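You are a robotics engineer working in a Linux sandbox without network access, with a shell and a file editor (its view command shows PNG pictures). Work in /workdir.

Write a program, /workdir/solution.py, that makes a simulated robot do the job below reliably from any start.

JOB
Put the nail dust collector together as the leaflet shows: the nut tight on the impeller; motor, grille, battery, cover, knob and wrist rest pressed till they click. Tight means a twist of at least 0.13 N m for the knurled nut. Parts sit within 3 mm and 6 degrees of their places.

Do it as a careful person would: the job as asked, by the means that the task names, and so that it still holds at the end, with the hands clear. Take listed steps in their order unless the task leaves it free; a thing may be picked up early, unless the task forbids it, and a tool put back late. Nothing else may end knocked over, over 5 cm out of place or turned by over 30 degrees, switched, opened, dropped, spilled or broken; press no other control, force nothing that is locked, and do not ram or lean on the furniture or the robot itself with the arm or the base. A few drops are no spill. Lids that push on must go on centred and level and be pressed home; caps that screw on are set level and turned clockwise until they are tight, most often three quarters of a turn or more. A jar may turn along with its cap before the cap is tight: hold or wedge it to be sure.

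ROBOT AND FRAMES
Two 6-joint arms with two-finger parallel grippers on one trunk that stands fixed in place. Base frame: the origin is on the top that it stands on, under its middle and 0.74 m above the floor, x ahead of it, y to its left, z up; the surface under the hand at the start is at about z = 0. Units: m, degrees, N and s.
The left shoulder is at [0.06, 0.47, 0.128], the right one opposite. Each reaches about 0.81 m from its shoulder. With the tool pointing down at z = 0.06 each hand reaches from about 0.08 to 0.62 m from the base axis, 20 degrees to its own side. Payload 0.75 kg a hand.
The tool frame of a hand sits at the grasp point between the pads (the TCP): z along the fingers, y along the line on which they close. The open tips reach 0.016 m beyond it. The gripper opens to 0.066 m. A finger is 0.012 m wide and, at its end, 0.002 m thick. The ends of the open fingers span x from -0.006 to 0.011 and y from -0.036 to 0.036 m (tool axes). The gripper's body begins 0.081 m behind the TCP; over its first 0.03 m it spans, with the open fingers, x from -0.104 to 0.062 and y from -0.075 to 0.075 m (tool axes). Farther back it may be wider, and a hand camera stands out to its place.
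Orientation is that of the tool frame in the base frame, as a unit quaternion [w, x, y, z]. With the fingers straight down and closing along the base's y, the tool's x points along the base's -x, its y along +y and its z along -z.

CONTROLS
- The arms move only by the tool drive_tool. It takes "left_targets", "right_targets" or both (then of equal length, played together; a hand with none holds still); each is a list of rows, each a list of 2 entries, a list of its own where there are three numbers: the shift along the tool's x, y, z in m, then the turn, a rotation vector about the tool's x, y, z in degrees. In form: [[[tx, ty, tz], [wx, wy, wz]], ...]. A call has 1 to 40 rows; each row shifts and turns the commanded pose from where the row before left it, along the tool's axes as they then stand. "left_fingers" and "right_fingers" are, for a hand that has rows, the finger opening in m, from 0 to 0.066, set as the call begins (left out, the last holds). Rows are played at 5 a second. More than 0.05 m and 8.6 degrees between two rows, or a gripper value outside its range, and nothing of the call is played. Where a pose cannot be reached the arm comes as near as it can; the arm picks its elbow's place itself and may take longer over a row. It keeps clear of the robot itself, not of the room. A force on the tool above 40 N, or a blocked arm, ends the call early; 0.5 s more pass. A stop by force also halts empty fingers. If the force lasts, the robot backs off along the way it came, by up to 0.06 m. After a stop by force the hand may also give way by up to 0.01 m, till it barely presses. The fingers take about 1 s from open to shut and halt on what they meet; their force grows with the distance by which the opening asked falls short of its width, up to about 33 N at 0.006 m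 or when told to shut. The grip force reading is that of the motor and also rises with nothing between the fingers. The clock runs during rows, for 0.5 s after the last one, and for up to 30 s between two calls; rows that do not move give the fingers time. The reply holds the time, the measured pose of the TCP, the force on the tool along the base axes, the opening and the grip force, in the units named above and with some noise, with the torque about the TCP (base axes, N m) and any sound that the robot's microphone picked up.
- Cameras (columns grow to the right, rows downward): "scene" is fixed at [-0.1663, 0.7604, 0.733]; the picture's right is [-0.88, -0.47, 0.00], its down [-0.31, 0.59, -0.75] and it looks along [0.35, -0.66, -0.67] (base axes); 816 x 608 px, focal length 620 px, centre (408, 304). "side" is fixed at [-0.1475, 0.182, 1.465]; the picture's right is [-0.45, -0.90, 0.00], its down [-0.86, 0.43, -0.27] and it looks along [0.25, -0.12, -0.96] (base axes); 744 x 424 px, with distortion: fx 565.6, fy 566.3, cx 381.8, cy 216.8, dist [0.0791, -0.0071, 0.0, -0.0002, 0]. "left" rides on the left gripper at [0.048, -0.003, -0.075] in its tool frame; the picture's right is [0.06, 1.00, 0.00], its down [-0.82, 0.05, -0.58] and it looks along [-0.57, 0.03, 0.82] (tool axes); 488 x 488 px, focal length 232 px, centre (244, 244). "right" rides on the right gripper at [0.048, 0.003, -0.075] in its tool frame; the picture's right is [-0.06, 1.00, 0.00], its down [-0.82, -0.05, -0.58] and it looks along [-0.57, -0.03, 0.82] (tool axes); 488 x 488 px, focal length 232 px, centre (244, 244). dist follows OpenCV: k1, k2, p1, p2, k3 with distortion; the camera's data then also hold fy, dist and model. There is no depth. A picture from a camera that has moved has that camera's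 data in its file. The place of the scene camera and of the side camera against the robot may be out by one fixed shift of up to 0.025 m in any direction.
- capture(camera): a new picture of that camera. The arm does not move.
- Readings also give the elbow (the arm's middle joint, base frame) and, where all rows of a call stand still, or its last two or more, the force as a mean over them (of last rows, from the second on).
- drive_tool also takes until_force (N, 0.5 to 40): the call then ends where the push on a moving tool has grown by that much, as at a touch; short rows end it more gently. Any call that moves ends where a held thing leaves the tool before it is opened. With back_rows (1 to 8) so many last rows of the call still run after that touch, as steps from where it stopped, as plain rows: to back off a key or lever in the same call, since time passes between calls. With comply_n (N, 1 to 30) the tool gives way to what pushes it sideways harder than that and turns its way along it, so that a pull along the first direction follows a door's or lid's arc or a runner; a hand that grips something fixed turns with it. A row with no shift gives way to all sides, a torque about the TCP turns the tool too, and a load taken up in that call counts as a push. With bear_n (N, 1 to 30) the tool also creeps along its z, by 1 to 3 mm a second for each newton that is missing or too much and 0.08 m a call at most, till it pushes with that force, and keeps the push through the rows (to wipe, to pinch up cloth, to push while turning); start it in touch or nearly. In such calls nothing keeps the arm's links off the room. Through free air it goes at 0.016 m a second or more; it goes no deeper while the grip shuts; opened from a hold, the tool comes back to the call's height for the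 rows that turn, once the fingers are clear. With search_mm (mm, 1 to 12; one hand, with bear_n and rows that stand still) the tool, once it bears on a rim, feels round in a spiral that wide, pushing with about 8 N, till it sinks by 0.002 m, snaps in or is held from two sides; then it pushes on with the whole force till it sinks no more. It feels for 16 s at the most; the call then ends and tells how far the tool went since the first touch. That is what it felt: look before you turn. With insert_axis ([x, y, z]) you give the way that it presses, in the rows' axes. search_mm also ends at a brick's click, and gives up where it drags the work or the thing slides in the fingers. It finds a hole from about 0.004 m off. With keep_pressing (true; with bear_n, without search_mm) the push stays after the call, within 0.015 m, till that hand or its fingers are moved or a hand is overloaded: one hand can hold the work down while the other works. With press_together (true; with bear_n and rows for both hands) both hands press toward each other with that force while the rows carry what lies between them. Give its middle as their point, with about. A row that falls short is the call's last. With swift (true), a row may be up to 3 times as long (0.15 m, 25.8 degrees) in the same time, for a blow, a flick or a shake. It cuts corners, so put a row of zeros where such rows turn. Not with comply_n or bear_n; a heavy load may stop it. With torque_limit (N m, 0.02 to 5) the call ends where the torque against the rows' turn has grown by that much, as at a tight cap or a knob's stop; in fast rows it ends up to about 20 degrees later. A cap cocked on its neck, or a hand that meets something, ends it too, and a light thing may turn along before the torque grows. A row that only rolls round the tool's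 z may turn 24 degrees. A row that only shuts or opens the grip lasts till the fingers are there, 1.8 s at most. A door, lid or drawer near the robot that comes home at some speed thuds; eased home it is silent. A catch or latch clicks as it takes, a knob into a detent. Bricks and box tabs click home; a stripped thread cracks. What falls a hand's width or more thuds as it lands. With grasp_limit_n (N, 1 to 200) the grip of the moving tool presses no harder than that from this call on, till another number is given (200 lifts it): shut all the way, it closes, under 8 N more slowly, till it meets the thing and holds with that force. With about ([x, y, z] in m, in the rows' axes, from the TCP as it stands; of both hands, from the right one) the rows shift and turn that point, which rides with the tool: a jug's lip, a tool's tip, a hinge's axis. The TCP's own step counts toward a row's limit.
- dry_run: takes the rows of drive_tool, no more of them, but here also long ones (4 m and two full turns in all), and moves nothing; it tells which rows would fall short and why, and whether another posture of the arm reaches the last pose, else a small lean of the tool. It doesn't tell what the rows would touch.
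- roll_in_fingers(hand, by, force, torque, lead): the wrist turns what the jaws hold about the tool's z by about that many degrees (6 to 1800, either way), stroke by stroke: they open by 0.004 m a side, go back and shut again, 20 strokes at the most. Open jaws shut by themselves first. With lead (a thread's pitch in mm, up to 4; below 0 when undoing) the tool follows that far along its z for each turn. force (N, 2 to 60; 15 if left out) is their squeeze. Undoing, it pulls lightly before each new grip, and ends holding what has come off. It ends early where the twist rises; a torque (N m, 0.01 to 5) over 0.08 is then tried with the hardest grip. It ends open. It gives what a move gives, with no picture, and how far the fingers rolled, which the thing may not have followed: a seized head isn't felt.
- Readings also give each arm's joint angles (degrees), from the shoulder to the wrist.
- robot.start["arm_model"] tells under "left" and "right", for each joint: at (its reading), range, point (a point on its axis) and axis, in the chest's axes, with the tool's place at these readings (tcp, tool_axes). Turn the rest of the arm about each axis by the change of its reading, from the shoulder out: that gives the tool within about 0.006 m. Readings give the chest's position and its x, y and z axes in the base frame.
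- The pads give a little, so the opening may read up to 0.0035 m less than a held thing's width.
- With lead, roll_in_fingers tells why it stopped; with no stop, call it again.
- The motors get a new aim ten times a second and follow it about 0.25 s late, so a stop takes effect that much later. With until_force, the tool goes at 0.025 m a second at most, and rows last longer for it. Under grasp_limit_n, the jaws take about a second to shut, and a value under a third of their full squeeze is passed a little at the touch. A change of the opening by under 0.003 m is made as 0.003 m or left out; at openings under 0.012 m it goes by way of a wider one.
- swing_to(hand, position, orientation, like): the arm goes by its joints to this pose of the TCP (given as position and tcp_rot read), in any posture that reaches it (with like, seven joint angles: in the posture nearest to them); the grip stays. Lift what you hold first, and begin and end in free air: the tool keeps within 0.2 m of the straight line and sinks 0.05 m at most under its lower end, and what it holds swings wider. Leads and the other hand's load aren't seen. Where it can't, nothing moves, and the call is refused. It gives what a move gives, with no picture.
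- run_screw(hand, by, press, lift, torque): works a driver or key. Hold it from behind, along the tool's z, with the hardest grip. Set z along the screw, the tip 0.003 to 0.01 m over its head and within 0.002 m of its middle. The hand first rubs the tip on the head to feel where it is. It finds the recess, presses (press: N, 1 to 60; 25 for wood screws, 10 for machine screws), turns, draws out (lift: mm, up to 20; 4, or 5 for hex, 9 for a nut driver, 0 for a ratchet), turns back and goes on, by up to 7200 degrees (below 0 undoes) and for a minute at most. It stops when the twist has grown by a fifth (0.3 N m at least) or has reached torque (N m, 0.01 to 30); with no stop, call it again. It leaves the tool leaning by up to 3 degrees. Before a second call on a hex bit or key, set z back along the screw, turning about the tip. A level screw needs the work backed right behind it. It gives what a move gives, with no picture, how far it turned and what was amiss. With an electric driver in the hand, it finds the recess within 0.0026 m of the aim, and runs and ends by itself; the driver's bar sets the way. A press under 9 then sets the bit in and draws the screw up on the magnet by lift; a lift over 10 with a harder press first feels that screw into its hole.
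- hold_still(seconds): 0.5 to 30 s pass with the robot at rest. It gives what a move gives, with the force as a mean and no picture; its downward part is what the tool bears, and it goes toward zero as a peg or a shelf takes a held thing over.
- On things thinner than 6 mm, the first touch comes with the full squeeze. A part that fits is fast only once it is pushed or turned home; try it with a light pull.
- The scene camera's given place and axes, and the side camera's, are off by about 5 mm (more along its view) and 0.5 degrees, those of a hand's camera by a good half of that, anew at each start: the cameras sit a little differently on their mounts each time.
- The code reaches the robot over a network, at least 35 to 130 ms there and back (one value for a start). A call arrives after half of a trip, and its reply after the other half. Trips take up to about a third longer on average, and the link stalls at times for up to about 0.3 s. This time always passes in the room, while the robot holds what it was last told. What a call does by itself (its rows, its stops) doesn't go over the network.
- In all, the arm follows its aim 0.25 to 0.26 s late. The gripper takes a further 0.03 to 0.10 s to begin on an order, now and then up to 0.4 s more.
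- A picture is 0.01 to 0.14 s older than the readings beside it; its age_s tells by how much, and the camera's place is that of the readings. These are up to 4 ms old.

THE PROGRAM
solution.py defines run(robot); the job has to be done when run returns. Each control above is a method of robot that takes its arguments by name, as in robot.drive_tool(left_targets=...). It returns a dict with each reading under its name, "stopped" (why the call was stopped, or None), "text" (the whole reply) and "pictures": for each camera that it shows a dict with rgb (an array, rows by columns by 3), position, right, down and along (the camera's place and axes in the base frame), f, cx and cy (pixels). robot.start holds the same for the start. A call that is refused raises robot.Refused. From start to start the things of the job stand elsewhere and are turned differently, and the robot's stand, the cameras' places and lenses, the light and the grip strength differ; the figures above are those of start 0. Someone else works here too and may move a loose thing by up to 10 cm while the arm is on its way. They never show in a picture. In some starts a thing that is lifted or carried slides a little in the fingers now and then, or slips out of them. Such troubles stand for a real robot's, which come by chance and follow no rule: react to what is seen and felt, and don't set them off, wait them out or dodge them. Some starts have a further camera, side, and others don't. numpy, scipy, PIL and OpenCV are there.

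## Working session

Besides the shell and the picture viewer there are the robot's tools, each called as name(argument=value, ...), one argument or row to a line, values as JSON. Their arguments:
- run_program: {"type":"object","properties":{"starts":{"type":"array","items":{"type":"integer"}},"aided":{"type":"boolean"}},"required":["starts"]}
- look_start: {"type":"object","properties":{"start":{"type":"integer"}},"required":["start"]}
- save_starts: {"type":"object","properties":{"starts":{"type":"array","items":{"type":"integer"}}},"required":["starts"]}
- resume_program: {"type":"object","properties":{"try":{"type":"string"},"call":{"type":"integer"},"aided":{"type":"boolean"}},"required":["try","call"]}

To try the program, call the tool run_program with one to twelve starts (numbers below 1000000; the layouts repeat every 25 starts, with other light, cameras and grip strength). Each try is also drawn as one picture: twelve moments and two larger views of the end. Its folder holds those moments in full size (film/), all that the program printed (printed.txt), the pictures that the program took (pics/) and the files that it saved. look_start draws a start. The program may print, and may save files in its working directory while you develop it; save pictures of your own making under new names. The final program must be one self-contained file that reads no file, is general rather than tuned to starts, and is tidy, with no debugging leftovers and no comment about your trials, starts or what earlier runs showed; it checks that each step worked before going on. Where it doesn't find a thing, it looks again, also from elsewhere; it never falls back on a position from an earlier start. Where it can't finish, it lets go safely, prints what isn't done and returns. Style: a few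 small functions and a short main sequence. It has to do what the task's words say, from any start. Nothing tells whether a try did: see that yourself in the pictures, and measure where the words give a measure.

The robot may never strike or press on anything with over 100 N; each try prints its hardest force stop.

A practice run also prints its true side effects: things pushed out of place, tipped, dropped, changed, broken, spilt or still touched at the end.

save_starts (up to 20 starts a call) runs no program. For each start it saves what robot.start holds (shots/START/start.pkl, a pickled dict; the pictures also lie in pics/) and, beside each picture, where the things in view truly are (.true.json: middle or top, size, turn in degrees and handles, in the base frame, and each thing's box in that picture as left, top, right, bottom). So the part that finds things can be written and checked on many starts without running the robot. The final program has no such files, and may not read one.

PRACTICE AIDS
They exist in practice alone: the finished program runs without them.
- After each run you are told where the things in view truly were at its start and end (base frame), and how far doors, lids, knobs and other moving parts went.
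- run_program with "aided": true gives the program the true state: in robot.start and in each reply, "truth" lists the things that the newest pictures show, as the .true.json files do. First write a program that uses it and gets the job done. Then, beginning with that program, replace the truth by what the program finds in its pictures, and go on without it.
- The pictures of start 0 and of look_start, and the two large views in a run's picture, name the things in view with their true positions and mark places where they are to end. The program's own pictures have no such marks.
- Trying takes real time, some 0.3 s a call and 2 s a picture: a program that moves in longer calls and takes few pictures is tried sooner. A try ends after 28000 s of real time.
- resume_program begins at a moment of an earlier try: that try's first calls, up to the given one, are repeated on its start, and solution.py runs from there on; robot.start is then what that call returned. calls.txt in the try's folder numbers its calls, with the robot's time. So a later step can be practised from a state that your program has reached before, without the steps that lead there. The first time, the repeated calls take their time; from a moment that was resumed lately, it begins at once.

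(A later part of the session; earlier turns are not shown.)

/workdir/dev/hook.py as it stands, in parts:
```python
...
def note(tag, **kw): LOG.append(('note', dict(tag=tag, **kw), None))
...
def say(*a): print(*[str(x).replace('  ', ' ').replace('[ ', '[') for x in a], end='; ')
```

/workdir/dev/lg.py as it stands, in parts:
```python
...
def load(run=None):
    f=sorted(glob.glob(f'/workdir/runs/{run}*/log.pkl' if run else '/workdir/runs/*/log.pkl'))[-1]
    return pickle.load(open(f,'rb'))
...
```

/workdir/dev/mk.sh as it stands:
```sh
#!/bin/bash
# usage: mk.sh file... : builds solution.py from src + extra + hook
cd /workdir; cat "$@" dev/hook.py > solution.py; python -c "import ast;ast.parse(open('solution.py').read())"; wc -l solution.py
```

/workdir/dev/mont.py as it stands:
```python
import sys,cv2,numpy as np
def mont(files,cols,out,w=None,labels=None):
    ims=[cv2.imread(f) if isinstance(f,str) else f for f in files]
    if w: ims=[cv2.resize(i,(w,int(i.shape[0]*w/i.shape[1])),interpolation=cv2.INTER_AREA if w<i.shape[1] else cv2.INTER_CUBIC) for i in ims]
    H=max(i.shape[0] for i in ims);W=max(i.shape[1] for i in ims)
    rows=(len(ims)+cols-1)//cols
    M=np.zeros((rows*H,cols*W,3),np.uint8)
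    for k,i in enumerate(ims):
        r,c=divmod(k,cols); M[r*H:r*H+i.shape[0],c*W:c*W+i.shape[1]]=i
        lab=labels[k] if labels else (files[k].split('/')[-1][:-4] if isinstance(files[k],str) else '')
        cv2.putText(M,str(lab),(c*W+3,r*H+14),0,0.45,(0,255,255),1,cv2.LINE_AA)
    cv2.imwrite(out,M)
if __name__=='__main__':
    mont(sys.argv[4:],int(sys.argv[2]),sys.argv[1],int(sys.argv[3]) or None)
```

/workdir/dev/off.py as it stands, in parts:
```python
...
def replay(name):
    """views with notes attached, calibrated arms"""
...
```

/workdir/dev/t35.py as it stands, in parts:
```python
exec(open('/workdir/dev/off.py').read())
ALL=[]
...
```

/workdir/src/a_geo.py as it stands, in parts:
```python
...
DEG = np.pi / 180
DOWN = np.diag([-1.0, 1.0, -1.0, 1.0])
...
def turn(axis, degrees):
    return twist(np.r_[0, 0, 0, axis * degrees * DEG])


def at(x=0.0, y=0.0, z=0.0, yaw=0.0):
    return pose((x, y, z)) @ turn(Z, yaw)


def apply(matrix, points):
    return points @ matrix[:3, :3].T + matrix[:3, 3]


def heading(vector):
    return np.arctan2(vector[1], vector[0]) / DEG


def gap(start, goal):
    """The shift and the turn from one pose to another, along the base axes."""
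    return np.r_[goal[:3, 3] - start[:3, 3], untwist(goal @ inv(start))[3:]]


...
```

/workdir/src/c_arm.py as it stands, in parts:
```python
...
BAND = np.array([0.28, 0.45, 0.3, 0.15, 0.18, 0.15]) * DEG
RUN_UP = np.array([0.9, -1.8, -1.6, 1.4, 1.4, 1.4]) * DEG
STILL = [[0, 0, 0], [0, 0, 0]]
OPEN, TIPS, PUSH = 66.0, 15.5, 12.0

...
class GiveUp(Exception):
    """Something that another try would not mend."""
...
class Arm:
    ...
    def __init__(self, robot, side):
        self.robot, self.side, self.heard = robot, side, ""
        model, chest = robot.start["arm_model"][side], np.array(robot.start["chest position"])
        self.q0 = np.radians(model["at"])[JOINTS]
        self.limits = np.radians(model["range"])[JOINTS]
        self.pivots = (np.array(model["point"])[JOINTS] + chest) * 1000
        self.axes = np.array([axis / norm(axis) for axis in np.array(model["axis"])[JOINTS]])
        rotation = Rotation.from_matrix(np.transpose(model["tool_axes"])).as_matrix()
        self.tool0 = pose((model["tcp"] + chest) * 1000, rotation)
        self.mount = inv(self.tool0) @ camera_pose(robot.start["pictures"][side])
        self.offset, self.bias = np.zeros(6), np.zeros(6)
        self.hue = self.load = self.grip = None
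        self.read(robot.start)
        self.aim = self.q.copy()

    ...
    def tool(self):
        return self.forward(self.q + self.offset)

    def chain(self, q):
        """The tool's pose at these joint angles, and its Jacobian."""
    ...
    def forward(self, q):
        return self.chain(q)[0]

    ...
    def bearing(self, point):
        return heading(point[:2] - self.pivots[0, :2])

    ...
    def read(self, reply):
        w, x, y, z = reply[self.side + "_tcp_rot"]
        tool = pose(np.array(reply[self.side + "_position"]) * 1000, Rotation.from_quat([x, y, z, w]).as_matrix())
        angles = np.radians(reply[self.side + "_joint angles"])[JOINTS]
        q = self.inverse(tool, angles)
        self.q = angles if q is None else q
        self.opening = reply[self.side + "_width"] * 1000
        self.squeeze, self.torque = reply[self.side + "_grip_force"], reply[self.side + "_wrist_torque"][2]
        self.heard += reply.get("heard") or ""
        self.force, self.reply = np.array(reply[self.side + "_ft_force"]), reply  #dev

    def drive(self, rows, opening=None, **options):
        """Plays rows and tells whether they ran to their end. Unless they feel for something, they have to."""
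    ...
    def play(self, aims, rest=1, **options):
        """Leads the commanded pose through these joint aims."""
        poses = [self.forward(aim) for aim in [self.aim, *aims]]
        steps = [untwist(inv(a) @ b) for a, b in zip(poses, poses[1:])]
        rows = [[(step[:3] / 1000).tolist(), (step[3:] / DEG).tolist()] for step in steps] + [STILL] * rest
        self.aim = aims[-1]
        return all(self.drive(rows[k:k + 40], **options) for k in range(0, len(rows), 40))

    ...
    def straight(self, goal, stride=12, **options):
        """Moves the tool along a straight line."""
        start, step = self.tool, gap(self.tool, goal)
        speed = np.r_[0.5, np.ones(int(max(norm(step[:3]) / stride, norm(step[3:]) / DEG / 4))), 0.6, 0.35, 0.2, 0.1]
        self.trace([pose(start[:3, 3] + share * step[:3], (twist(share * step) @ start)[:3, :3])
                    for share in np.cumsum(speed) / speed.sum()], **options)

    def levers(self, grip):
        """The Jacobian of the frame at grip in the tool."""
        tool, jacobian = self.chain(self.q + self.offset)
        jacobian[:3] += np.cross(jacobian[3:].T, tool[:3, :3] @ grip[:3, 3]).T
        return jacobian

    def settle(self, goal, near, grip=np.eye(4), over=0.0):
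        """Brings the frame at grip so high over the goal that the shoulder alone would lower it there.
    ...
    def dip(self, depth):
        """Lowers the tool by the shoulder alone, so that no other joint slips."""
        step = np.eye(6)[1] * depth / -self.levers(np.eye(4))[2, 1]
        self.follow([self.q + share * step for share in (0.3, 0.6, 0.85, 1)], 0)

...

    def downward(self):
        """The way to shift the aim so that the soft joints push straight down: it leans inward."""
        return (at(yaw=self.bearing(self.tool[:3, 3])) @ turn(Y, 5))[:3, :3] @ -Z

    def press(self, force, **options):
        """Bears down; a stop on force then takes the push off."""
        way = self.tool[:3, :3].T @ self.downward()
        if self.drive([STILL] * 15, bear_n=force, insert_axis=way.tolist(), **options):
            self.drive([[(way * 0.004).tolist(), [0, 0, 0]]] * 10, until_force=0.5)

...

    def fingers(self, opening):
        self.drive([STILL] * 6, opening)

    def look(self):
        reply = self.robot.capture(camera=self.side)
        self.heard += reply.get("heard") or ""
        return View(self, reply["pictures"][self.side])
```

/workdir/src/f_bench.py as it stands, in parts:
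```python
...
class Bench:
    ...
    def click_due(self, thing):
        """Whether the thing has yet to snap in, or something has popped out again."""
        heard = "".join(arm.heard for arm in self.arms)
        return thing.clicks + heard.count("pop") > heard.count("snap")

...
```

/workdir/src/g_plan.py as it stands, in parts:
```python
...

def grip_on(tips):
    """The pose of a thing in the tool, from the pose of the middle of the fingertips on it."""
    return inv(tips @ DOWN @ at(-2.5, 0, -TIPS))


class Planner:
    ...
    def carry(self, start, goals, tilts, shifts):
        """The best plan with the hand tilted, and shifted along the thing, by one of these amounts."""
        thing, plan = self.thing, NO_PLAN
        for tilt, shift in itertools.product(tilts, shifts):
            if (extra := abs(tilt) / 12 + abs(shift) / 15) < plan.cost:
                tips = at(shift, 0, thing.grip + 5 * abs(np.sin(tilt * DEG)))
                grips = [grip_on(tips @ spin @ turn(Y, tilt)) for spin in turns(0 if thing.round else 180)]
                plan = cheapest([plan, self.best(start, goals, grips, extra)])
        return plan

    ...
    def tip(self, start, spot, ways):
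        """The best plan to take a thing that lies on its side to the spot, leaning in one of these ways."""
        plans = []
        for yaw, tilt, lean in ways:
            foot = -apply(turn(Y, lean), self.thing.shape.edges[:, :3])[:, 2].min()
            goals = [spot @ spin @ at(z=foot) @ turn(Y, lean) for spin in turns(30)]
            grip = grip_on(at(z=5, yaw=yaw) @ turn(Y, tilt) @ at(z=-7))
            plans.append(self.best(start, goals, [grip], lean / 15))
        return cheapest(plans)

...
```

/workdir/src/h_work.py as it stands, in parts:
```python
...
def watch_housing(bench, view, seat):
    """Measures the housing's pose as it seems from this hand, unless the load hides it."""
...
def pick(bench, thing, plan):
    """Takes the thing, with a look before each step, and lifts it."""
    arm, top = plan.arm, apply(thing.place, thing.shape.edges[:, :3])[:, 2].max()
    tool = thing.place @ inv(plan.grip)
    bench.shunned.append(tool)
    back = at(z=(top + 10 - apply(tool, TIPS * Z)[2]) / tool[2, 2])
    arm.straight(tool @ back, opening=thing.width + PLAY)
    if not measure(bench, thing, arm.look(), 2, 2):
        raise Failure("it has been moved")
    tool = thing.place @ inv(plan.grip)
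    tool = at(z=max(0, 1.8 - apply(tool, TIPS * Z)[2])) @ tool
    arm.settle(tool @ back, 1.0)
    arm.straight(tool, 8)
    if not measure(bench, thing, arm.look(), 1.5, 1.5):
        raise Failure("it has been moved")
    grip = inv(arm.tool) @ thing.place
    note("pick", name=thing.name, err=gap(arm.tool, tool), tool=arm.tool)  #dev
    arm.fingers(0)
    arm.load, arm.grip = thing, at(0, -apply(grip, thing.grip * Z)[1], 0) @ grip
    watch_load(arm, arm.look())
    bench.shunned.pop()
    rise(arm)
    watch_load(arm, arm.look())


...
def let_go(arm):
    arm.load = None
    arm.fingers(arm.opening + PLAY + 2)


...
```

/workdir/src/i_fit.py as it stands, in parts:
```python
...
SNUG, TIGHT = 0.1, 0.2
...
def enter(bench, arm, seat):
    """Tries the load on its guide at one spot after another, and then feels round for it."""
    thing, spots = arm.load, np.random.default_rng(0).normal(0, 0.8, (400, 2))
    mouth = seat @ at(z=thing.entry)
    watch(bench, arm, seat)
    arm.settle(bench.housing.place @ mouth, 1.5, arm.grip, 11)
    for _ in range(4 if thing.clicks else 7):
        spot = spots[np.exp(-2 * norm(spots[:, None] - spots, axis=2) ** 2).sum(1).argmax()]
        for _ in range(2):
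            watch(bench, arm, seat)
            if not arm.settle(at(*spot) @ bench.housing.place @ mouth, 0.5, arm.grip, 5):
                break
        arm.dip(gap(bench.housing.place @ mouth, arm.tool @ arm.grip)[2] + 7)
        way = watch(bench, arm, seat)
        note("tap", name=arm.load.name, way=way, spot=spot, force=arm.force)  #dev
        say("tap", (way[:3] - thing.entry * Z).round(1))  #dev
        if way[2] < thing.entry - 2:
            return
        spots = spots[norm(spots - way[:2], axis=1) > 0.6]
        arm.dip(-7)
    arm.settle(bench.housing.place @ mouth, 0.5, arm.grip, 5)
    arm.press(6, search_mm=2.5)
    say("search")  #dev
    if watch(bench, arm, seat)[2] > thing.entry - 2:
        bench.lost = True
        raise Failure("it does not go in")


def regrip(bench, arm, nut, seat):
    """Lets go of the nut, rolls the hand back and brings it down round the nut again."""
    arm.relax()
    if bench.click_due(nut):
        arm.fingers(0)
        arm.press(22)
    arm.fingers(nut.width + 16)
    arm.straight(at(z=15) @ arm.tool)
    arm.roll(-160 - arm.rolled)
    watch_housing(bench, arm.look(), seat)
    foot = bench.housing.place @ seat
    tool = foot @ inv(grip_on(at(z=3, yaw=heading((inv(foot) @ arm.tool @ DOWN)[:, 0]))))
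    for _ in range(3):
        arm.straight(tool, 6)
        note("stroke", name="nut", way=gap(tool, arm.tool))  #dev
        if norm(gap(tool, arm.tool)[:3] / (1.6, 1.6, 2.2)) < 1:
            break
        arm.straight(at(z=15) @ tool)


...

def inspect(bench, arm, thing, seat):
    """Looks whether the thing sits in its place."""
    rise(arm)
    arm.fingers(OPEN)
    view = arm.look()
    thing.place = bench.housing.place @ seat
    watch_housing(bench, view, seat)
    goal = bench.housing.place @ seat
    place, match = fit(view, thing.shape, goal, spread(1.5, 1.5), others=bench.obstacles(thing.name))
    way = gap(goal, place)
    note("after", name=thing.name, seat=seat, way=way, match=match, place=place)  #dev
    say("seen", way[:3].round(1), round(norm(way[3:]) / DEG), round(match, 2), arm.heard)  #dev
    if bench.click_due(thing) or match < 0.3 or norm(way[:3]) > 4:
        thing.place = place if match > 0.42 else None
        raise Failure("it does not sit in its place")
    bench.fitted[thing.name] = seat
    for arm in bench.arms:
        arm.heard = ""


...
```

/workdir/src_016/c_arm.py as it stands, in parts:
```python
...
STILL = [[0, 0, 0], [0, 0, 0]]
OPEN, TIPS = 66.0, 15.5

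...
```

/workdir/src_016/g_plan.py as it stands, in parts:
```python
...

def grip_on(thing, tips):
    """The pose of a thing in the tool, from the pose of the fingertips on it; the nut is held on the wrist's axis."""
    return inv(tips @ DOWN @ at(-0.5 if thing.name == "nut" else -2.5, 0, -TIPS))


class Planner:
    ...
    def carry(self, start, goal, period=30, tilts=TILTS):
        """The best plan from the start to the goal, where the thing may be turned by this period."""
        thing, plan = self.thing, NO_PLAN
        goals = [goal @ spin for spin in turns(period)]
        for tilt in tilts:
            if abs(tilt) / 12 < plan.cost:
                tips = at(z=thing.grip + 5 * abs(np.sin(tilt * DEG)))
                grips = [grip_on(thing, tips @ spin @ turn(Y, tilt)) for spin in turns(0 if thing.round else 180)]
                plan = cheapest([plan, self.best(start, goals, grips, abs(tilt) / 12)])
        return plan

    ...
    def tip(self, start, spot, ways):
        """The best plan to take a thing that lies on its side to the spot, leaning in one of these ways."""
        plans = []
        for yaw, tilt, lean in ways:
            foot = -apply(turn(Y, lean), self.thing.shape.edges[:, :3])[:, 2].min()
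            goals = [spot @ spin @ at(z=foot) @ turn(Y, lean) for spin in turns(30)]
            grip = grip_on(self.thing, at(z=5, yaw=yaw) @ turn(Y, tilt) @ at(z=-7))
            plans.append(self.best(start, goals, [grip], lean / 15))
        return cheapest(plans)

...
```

```bash
cd /workdir; cat > dev/t36.py <<'E'
exec(open('/workdir/dev/off.py').read())
for i,run in enumerate(sys.argv[1:]):
  L,arms,V=replay(run)
  for s,a in arms.items():
    N=[l[1] for l in L if l[0]=='note' and l[1]['tag']=='k' and l[1]['side']==s];R=[]
    for n in N:
        T,J=a.chain(n['q']);J=J.copy();J[:3]/=1000;tau=J.T@np.r_[n['F'],n['T']]
        R.append(np.r_[(n['q']-n['aim'])/DEG,tau])
        if i==0 and s=='right':print('aim',((n['aim']-n['q0'])/DEG).round(2),'q',((n['q']-n['q0'])/DEG).round(2),'F',n['F'].round(1),'tau',tau.round(2),'tip',(apply(T,TIPS*Z)-apply(a.forward(n['q0']),TIPS*Z)).round(1))
    R=np.array(R);print(run,s,*['%.2f(r%.2f)'%(np.polyfit(R[:,j],R[:,6+j],1)[0],np.corrcoef(R[:,j],R[:,6+j])[0,1]) for j in range(6)])
E
python dev/t36.py 020_start0 020_start25 020_start50
```

```text
020_start0 left 0.96(r0.78) 3.89(r0.96) 3.47(r0.86) 0.48(r0.77) 1.09(r0.67) 0.13(r0.44)
aim [-0.29 -0.58  0.16 -0.33 -0.01  0.07] q [-0.08 -0.03  0.02 -0.36  0.43  0.11] F [ 5.8 -0.4 -1.8] tau [ 0.23  0.01 -1.75  0.13 -1.26  0.01] tip [-1.9 -1.5  0.2]
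aim [-0.29 -0.13  0.43 -0.33 -0.01  0.07] q [-0.2  -0.07  0.06 -0.4   0.65  0.13] F [ 2.9 -0.4  0.5] tau [ 0.04 -0.53 -1.18  0.05 -0.57 -0.  ] tip [-3.1 -2.3  0.3]
aim [-0.29  0.32  0.69 -0.33 -0.02  0.07] q [-0.22 -0.13  0.19 -0.38  0.47  0.1 ] F [2.7 0.2 3.9] tau [ 0.34 -2.07 -2.04  0.11 -0.64 -0.05] tip [-3.2 -2.4  0.2]
aim [-0.29  0.77  0.95 -0.33 -0.02  0.07] q [-0.22 -0.19  0.31 -0.36  0.3   0.09] F [1.6 0.  7.2] tau [ 0.17 -3.4  -2.54 -0.01 -0.48 -0.05] tip [-3.1 -2.3  0.1]
aim [-0.29  1.22  1.22 -0.33 -0.03  0.07] q [-0.23 -0.18  0.31 -0.36  0.28  0.19] F [ 3.2  0.3 11.4] tau [ 0.37 -5.13 -3.91  0.2  -0.54 -0.03] tip [-3.1 -2.4  0. ]
aim [-0.29  0.77  0.95 -0.33 -0.02  0.07] q [-0.27 -0.18  0.29 -0.23  0.32  0.08] F [1.9 0.3 8.6] tau [ 0.3  -3.82 -2.79  0.08 -0.34 -0.04] tip [-3.1 -2.2  0.1]
aim [-0.29  0.32  0.69 -0.33 -0.02  0.07] q [-0.27 -0.12  0.17 -0.25  0.49  0.09] F [-1.   0.8  4.8] tau [ 0.33 -2.04 -0.92  0.08  0.11 -0.06] tip [-3.2 -2.3  0.2]
aim [-0.29 -0.13  0.43 -0.33 -0.01  0.07] q [-0.25 -0.15  0.24 -0.29  0.68  0.24] F [-1.1  0.7  0.3] tau [ 0.26 -0.09  0.27  0.06  0.14 -0.06] tip [-4.2 -2.1  0.1]
aim [-0.29 -0.58  0.16 -0.33 -0.01  0.07] q [-0.27 -0.11  0.14 -0.29  0.74  0.11] F [ 0.4  0.4 -1.2] tau [ 0.16  0.49  0.19  0.05 -0.06  0.03] tip [-3.9 -2.3  0.3]
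aim [-0.29 -1.03 -0.1  -0.34 -0.01  0.07] q [-0.29 -0.1   0.03 -0.42  0.82  0.16] F [ 0.   0.3 -3.2] tau [ 0.21  1.28  0.74 -0.03 -0.06 -0.07] tip [-3.6 -3.   0.7]
aim [-0.29 -0.13  0.43 -0.33 -0.01  0.07] q [-0.29 -0.12  0.06 -0.53  0.68  0.33] F [ 1.3 -0.1  0.6] tau [ 0.11 -0.51 -0.71  0.01 -0.35 -0.05] tip [-3.3 -3.4  0.7]
aim [-0.29  0.77  0.95 -0.33 -0.02  0.07] q [-0.32 -0.15  0.28 -0.53  0.5   0.42] F [-0.5  0.4  5.9] tau [ 0.16 -2.63 -1.47  0.03 -0.08 -0.02] tip [-4.  -3.5  0. ]
aim [-0.29  0.77  1.3  -0.33 -0.02  0.07] q [-0.32 -0.14  0.28 -0.53  0.48  0.42] F [ 6.6 -1.   9.9] tau [ 0.08 -4.87 -4.81 -0.03 -1.22 -0.04] tip [-4.  -3.5 -0.1]
aim [-0.29  0.77  1.65 -0.33 -0.02  0.07] q [-0.35 -0.35  0.62 -0.47  0.01  0.36] F [ 4.8 -0.4  9. ] tau [ 0.14 -4.56 -4.21  0.09 -1.16  0.06] tip [-4.  -3.5 -0.1]
aim [-0.29  0.77  0.95 -0.33 -0.02  0.07] q [-0.36 -0.28  0.51 -0.49  0.17  0.36] F [1.6 0.1 7.1] tau [ 0.12 -3.34 -2.51  0.08 -0.47  0.05] tip [-4.  -3.6 -0.1]
aim [-0.29  0.77  0.6  -0.33 -0.02  0.07] q [-0.39 -0.13  0.26 -0.4   0.51  0.28] F [-0.3  0.6  7.9] tau [ 0.15 -3.2  -1.7   0.12  0.22  0.06] tip [-4.  -3.6 -0.1]
aim [-0.29  0.77  0.25 -0.33 -0.02  0.07] q [-0.38 -0.06  0.12 -0.42  0.69  0.3 ] F [-4.   1.5  5. ] tau [ 0.37 -1.78  0.15  0.15  0.73 -0.03] tip [-3.9 -3.6  0. ]
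aim [-0.29  0.77  0.95 -0.33 -0.02  0.07] q [-0.39 -0.13  0.26 -0.4   0.51  0.28] F [ 3.9 -0.4 10.5] tau [ 0.12 -4.75 -3.9   0.09 -0.63 -0.01] tip [-4.  -3.6 -0.1]
aim [-0.29  0.77  0.95 -0.33  0.48  0.07] q [-0.39 -0.13  0.26 -0.4   0.51  0.28] F [ 5.8 -0.5  8.1] tau [ 0.21 -4.01 -4.05  0.08 -1.06  0.01] tip [-4.  -3.6 -0.1]
aim [-0.29  0.77  0.95 -0.33  0.98  0.07] q [-0.37 -0.11  0.21 -0.34  0.9   0.26] F [3.4 0.  5.8] tau [ 0.15 -3.04 -2.86  0.12 -0.87  0.09] tip [-5.1 -3.   0. ]
aim [-0.29  0.77  0.95 -0.33 -0.02  0.07] q [-0.39 -0.11  0.24 -0.34  0.87  0.25] F [ 3.3 -0.4 10.2] tau [ 0.05 -4.6  -3.65  0.07 -0.55  0.03] tip [-5.2 -3.1 -0.1]
aim [-0.29  0.77  0.95 -0.33 -0.52  0.07] q [-0.41 -0.24  0.48 -0.29  0.54  0.21] F [ 1.   0.4 12.6] tau [ 0.19 -5.15 -3.19  0.17  0.12  0.04] tip [-5.2 -3.1 -0.2]
aim [-0.29  0.77  0.95 -0.33 -1.02  0.07] q [-0.41 -0.24  0.48 -0.29  0.54  0.21] F [-5.2  0.9 12.8] tau [ 0.03 -4.64 -1.07  0.08  1.27 -0.02] tip [-5.2 -3.1 -0.2]
aim [-0.29  0.77  0.95 -0.33 -0.02  0.07] q [-0.41 -0.24  0.48 -0.29  0.54  0.21] F [ 0.5  0.3 12.4] tau [ 0.19 -5.13 -3.07  0.11  0.13 -0.01] tip [-5.2 -3.1 -0.2]
aim [ 0.06  0.77  0.95 -0.33 -0.02  0.07] q [-0.4  -0.26  0.48 -0.29  0.55  0.22] F [ 0.3 -0.1 10.7] tau [-0.01 -4.42 -2.63  0.03  0.12 -0.03] tip [-5.2 -3.  -0.1]
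aim [ 0.41  0.77  0.95 -0.33 -0.02  0.07] q [-0.22 -0.29  0.53 -0.69  0.47  0.37] F [-3.2 -0.3  8. ] tau [-0.32 -3.1  -0.92 -0.12  0.58 -0.04] tip [-5.2 -3.  -0.1]
aim [-0.29  0.77  0.95 -0.33 -0.02  0.07] q [-0.34 -0.27  0.49 -0.43  0.53  0.12] F [0.8 0.2 9.9] tau [ 0.12 -4.17 -2.62  0.06 -0.01  0.04] tip [-5.2 -3.1 -0.1]
aim [-0.64  0.77  0.95 -0.33 -0.02  0.07] q [-0.36 -0.33  0.59 -0.41  0.37  0.08] F [ 2.2  0.8 10.8] tau [ 0.52 -4.65 -3.29  0.18 -0.24 -0.04] tip [-5.2 -3.2 -0.1]
aim [-0.99  0.77  0.95 -0.33 -0.02  0.07] q [-0.43 -0.31  0.57 -0.28  0.4  -0.05] F [ 1.2  1.3 10.6] tau [ 0.73 -4.43 -2.84  0.23 -0.01 -0.12] tip [-5.2 -3.2 -0.1]
aim [-0.29  0.77  0.95 -0.33 -0.02  0.07] q [-0.36 -0.26  0.49 -0.42  0.53  0.55] F [-2.4  0.8  8. ] tau [ 0.19 -3.19 -1.18  0.12  0.43 -0.04] tip [-5.2 -3.2 -0.1]
aim [-0.29  0.77  0.95  0.17 -0.02  0.07] q [-0.45 -0.25  0.46 -0.16  0.58  0.43] F [-1.8 -0.1  8.2] tau [-0.19 -3.37 -1.51 -0.09  0.27  0.01] tip [-5.2 -3.  -0.1]
aim [-0.29  0.77  0.95  0.67 -0.02  0.07] q [-0.51 -0.23  0.44 -0.02  0.61  0.42] F [-0.7 -0.9  8.5] tau [-0.29 -3.59 -1.98 -0.24  0.05 -0.12] tip [-5.2 -3.  -0.1]
aim [-0.29  0.77  0.95 -0.33 -0.02  0.07] q [-0.53 -0.23  0.43 -0.03  0.61  0.4 ] F [-0.1  1.1  9.9] tau [ 0.32 -4.18 -2.38  0.34  0.05  0.12] tip [-5.2 -3.2 -0.1]
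aim [-0.29  0.77  0.95 -0.83 -0.02  0.07] q [-0.3  -0.27  0.51 -0.55  0.5   0.45] F [ 1.   0.7 11.3] tau [ 0.32 -4.7  -2.93  0.25  0.05  0.03] tip [-5.2 -3.2 -0.1]
aim [-0.29  0.77  0.95 -1.33 -0.02  0.07] q [-0.19 -0.3   0.54 -0.82  0.45  0.36] F [-0.4  1.8 11.3] tau [ 0.62 -4.6  -2.45  0.44  0.26  0.08] tip [-5.2 -3.3 -0.1]
aim [-0.29  0.77  0.95 -0.33 -0.02  0.07] q [-0.23 -0.29  0.53 -0.69  0.47  0.36] F [-2.5  0.6 10. ] tau [ 0.17 -3.99 -1.61 -0.01  0.5  -0.1 ] tip [-5.2 -3.1 -0.1]
aim [-0.29  0.77  0.95 -0.33 -0.02  0.57] q [-0.34 -0.27  0.49 -0.42  0.53  0.34] F [-2.1  0.5 10. ] tau [ 0.08 -4.03 -1.73 -0.03  0.43 -0.03] tip [-5.2 -3.1 -0.1]
aim [-0.29  0.77  0.95 -0.33 -0.02  1.07] q [-0.35 -0.27  0.49 -0.41  0.53  0.9 ] F [-1.   0.2 11.5] tau [ 0.21 -4.63 -2.38 -0.04  0.34 -0.17] tip [-5.2 -3.1 -0.1]
aim [-0.29  0.77  0.95 -0.33 -0.02  0.07] q [-0.36 -0.25  0.49 -0.42  0.51  0.55] F [ 0.6  0.3 11.9] tau [ 0.11 -4.9  -2.96  0.15  0.11  0.07] tip [-5.2 -3.2 -0.2]
aim [-0.29  0.77  0.95 -0.33 -0.02 -0.43] q [-0.36 -0.25  0.49 -0.42  0.51  0.33] F [ 0.8  0.4 12.1] tau [ 0.14 -5.01 -3.07  0.14  0.09  0.07] tip [-5.2 -3.2 -0.2]
aim [-0.29  0.77  0.95 -0.33 -0.02 -0.93] q [-0.36 -0.3   0.58 -0.42  0.36 -0.48] F [ 0.9  0.1 12.1] tau [-0.01 -5.04 -3.16  0.14  0.02  0.11] tip [-5.1 -3.2 -0.2]
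aim [-0.29  0.77  0.95 -0.33 -0.02  0.07] q [-0.36 -0.33  0.59 -0.41  0.37 -0.03] F [ 0.3  0.5 10.1] tau [ 0.34 -4.17 -2.45  0.04  0.11 -0.12] tip [-5.2 -3.2 -0.1]
aim [-0.29 -1.03 -0.1  -0.34 -0.01  0.07] q [-0.31 -0.31  0.34 -0.53  0.59  0.21] F [-0.   0.4 -3.1] tau [ 0.2   1.24  0.73  0.06 -0.06 -0.04] tip [-4.4 -3.3  0.9]
020_start0 right 0.82(r0.73) 3.08(r0.93) 4.00(r0.79) 0.52(r0.83) 1.18(r0.59) 0.17(r0.50)
020_start25 left 0.87(r0.79) 3.96(r0.96) 3.84(r0.88) 0.35(r0.58) 1.10(r0.70) 0.15(r0.45)
020_start25 right 1.06(r0.71) 3.29(r0.94) 2.84(r0.63) 0.46(r0.71) 1.11(r0.63) 0.10(r0.40)
020_start50 left 0.97(r0.81) 4.26(r0.93) 4.13(r0.91) 0.38(r0.70) 0.70(r0.49) 0.19(r0.56)
020_start50 right 1.04(r0.83) 3.14(r0.95) 3.55(r0.82) 0.59(r0.73) 1.28(r0.74) 0.18(r0.57)
```

```bash
cd /workdir; python - <<'E'
p='src/c_arm.py';s=open(p).read()
s=s.replace('''RUN_UP = np''','''STIFFNESS = np.array([1.0, 3.6, 3.8, 0.5, 1.2, 0.17]) * 1000 / DEG
RUN_UP = np''').replace("OPEN, TIPS, PUSH = 66.0, 15.5, 12.0","OPEN, TIPS = 66.0, 15.5")
old=s[s.index("    def downward(self):"):s.index("    def fingers(self, opening):")]
new='''    def sink_to(self, height):
        """Shifts the shoulder's aim on till the fingertips are at this height."""
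        for _ in range(4):
            miss = apply(self.tool, TIPS * Z)[2] - height
            if abs(miss) > 1.2 and self.force[2] < 8:
                step = np.eye(6)[1] * miss / -self.levers(at(z=TIPS))[2, 1]
                self.play([self.aim + step / 2, self.aim + step])

    def push(self, force):
        """Pushes straight down: each aim leads its joint by that joint's share of the load."""
        loaded = self.q + self.bias - force * self.levers(at(z=TIPS))[2] / STIFFNESS
        self.play(np.linspace(self.aim, loaded, 4)[1:], rest=2)

    def feel_round(self, force):
        """Bears down and searches for a way in; a stop on force then takes the push off."""
        way = self.tool[:3, :3].T @ (at(yaw=self.bearing(self.tool[:3, 3])) @ turn(Y, 10))[:3, :3] @ -Z
        if self.drive([STILL] * 15, bear_n=force, insert_axis=way.tolist(), search_mm=2.5):
            self.drive([[(way * 0.004).tolist(), [0, 0, 0]]] * 10, until_force=0.5)

    def roll(self, degrees, stride=22, **options):
        """Rolls the hand alone, clockwise."""
        rows = int(abs(degrees) / stride) + 1
        self.aim = self.aim + np.eye(6)[5] * self.clockwise * degrees * DEG
        return self.drive([[[0, 0, 0], [0, 0, degrees / rows]]] * rows, **options)

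    def roll_to(self, degrees, *stride, **options):
        return self.roll(degrees - self.clockwise * self.q[5] / DEG, *stride, **options)

'''
s=s.replace(old,new)
s=s.replace('''        self.mount = inv(self.tool0)''','''        self.clockwise = np.sign(self.tool0[:3, 2] @ self.axes[5])
        self.mount = inv(self.tool0)''')
s=s.replace('''        self.squeeze, self.torque = reply[self.side + "_grip_force"], reply[self.side + "_wrist_torque"][2]
''','''        self.squeeze, self.force = reply[self.side + "_grip_force"], reply[self.side + "_ft_force"]
        self.torque = reply[self.side + "_wrist_torque"][2]
''').replace('''        self.force, self.reply = np.array(reply[self.side + "_ft_force"]), reply  #dev''','''        self.reply = reply  #dev''')
open(p,'w').write(s)

p='src/g_plan.py';s=open(p).read()
s=s.replace('''def grip_on(tips):
    """The pose of a thing in the tool, from the pose of the middle of the fingertips on it."""
    return inv(tips @ DOWN @ at(-2.5, 0, -TIPS))''','''def grip_on(thing, tips):
    """The pose of a thing in the tool, from the pose of the fingertips on it; the nut is held on the wrist's axis."""
    return inv(tips @ DOWN @ at(-1.0 if thing.name == "nut" else -2.5, 0, -TIPS))''')
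s=s.replace("grip_on(tips @ spin","grip_on(thing, tips @ spin").replace("grip_on(at(z=5","grip_on(self.thing, at(z=5")
open(p,'w').write(s)

p='src/h_work.py';s=open(p).read()
s=s.replace('''    arm.straight(tool, 8)
''','''    arm.straight(tool, 8)
    arm.sink_to(apply(tool, TIPS * Z)[2])
''')
open(p,'w').write(s)

p='src/i_fit.py';s=open(p).read()
s=s.replace("    arm.press(6, search_mm=2.5)\n","    arm.feel_round(6)\n")
old=s[s.index("def regrip("):s.index("def inspect(")]
new='''def press(bench, arm, thing):
    """Pushes harder and harder till the snap is heard."""
    with suppress(Failure):
        for force in range(12, 48, 7):
            if bench.click_due(thing) and arm.force[2] < 31:
                arm.push(force)
                say("p", force, round(arm.force[2]))  #dev
    arm.push(0)


def regrip(bench, arm, nut, seat):
    """Lets go of the nut, rolls the hand back and takes the nut again; the closing fingers centre the hand on it."""
    press(bench, arm, nut)
    arm.fingers(nut.width + 14)
    arm.roll_to(-105)
    for again in range(3):
        tips = bench.housing.place @ seat @ at(z=3.5)
        note("stroke", name="nut", way=gap(tips, arm.tool @ at(z=TIPS)))  #dev
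        if again or norm(gap(tips, arm.tool @ at(z=TIPS))[:2]) > 4:
            say("realign")  #dev
            arm.fingers(nut.width + 14)
            arm.straight(at(z=25) @ arm.tool)
            watch_housing(bench, arm.look(), seat)
            tips = bench.housing.place @ seat @ at(z=3.5)
            arm.settle(tips @ at(yaw=heading((inv(tips) @ arm.tool @ DOWN)[:, 0])) @ DOWN, 0.6, at(z=TIPS), 20)
            arm.dip(18)
        arm.sink_to(tips[2, 3])
        arm.fingers(nut.width - 4.5)
        if arm.opening > nut.width - 3:
            return
    raise GiveUp("the fingers find no hold on it")


def tighten(arm, idle):
    """Turns on in small steps; tells whether the twist, beyond the joint's idle reading, has come up to TIGHT."""
    arm.fingers(0)
    arm.push(5)
    twists = [0, 0]
    while len(twists) < 25 and np.mean(twists[-2:]) < TIGHT:
        arm.roll(1.3)
        twists.append(arm.torque - idle)
    say("tighten", np.round(twists[2:], 2), round(idle, 2), round(arm.opening, 1))  #dev
    return np.mean(twists[-4:]) > TIGHT * 0.85 or np.mean(twists[-2:]) >= TIGHT


def screw(bench, arm, seat):
    """Runs the nut down in strokes and tightens it where they stall; a light push keeps the motor seated."""
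    nut, arm.load, idle = arm.load, None, []
    arm.push(6)
    for stroke in range(15):
        arm.push(5)
        free = arm.roll_to(165 if stroke else 120, 9, torque_limit=SNUG)
        say("w", round(arm.q[5] / DEG), arm.torque, arm.heard[-3:])  #dev
        idle += [arm.torque] if free else []
        regrip(bench, arm, nut, seat)
        if (stroke > 8 or not free) and tighten(arm, np.median(idle or SNUG)):
            return
    raise GiveUp("it does not come tight")


def click(bench, arm, thing, hold):
    """Presses the thing home: as it is held, then with the fingertips on its top."""
    press(bench, arm, thing)
    let_go(arm)
    for again in range(2):
        if bench.click_due(thing):
            arm.straight(at(z=35) @ arm.tool)
            arm.fingers(12)
            arm.settle(hold, 1.0, over=30)
            arm.feel_round(30 if again else 8)
            press(bench, arm, thing)
            say("poke", gap(hold, arm.tool)[:3].round(1))  #dev


'''
s=s.replace(old,new)
open(p,'w').write(s)
E
sed -n '/^def insert/,/^def back_off/p' src/i_fit.py; grep -n "relax\|\.press(\|rolled\|wind(" src/*.py
```

```text
def insert(bench, thing, plan):
    arm, seat = plan.arm, inv(level(bench.housing.place)) @ plan.goal
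    checkpoint(bench, "over " + thing.name, goal=plan.goal, side=arm.side)  #dev
    enter(bench, arm, seat)
    if thing.name == "nut":
        screw(bench, arm, seat)
    else:
        arm.straight(at(z=-2 - gap(bench.housing.place @ seat, arm.tool @ arm.grip)[2]) @ arm.tool, 6, learn=0)
    click(bench, arm, thing, bench.housing.place @ seat @ inv(plan.grip))
    inspect(bench, arm, thing, seat)


def back_off(bench, way_out):
```

```bash
cd /workdir; python - <<'E'
p='src/i_fit.py';s=open(p).read()
s=s.replace('''    arm.fingers(nut.width + 14)
    arm.roll_to(-105)
    for again in range(3):
        tips = bench.housing.place @ seat @ at(z=3.5)
''','''    tips = bench.housing.place @ seat @ at(z=3.5)
    arm.fingers(nut.width + 14)
    arm.sink_to(tips[2, 3])
    arm.roll_to(-105)
    for again in range(3):
''').replace("arm.settle(hold, 1.0, over=30)","arm.settle(hold, 1.0, over=38)").replace("arm.feel_round(30 if again else 8)","arm.feel_round(25 if again else 8)")
open(p,'w').write(s)
E
dev/mk.sh src/[a-i]*.py; python dev/names.py solution.py | grep -v "unused local"
```

```text
1461 solution.py
unused globals ['os']
unused methods ['__getattr__']
long lines [256, 799, 1403, 1451, 1453, 1458, 1459]
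```

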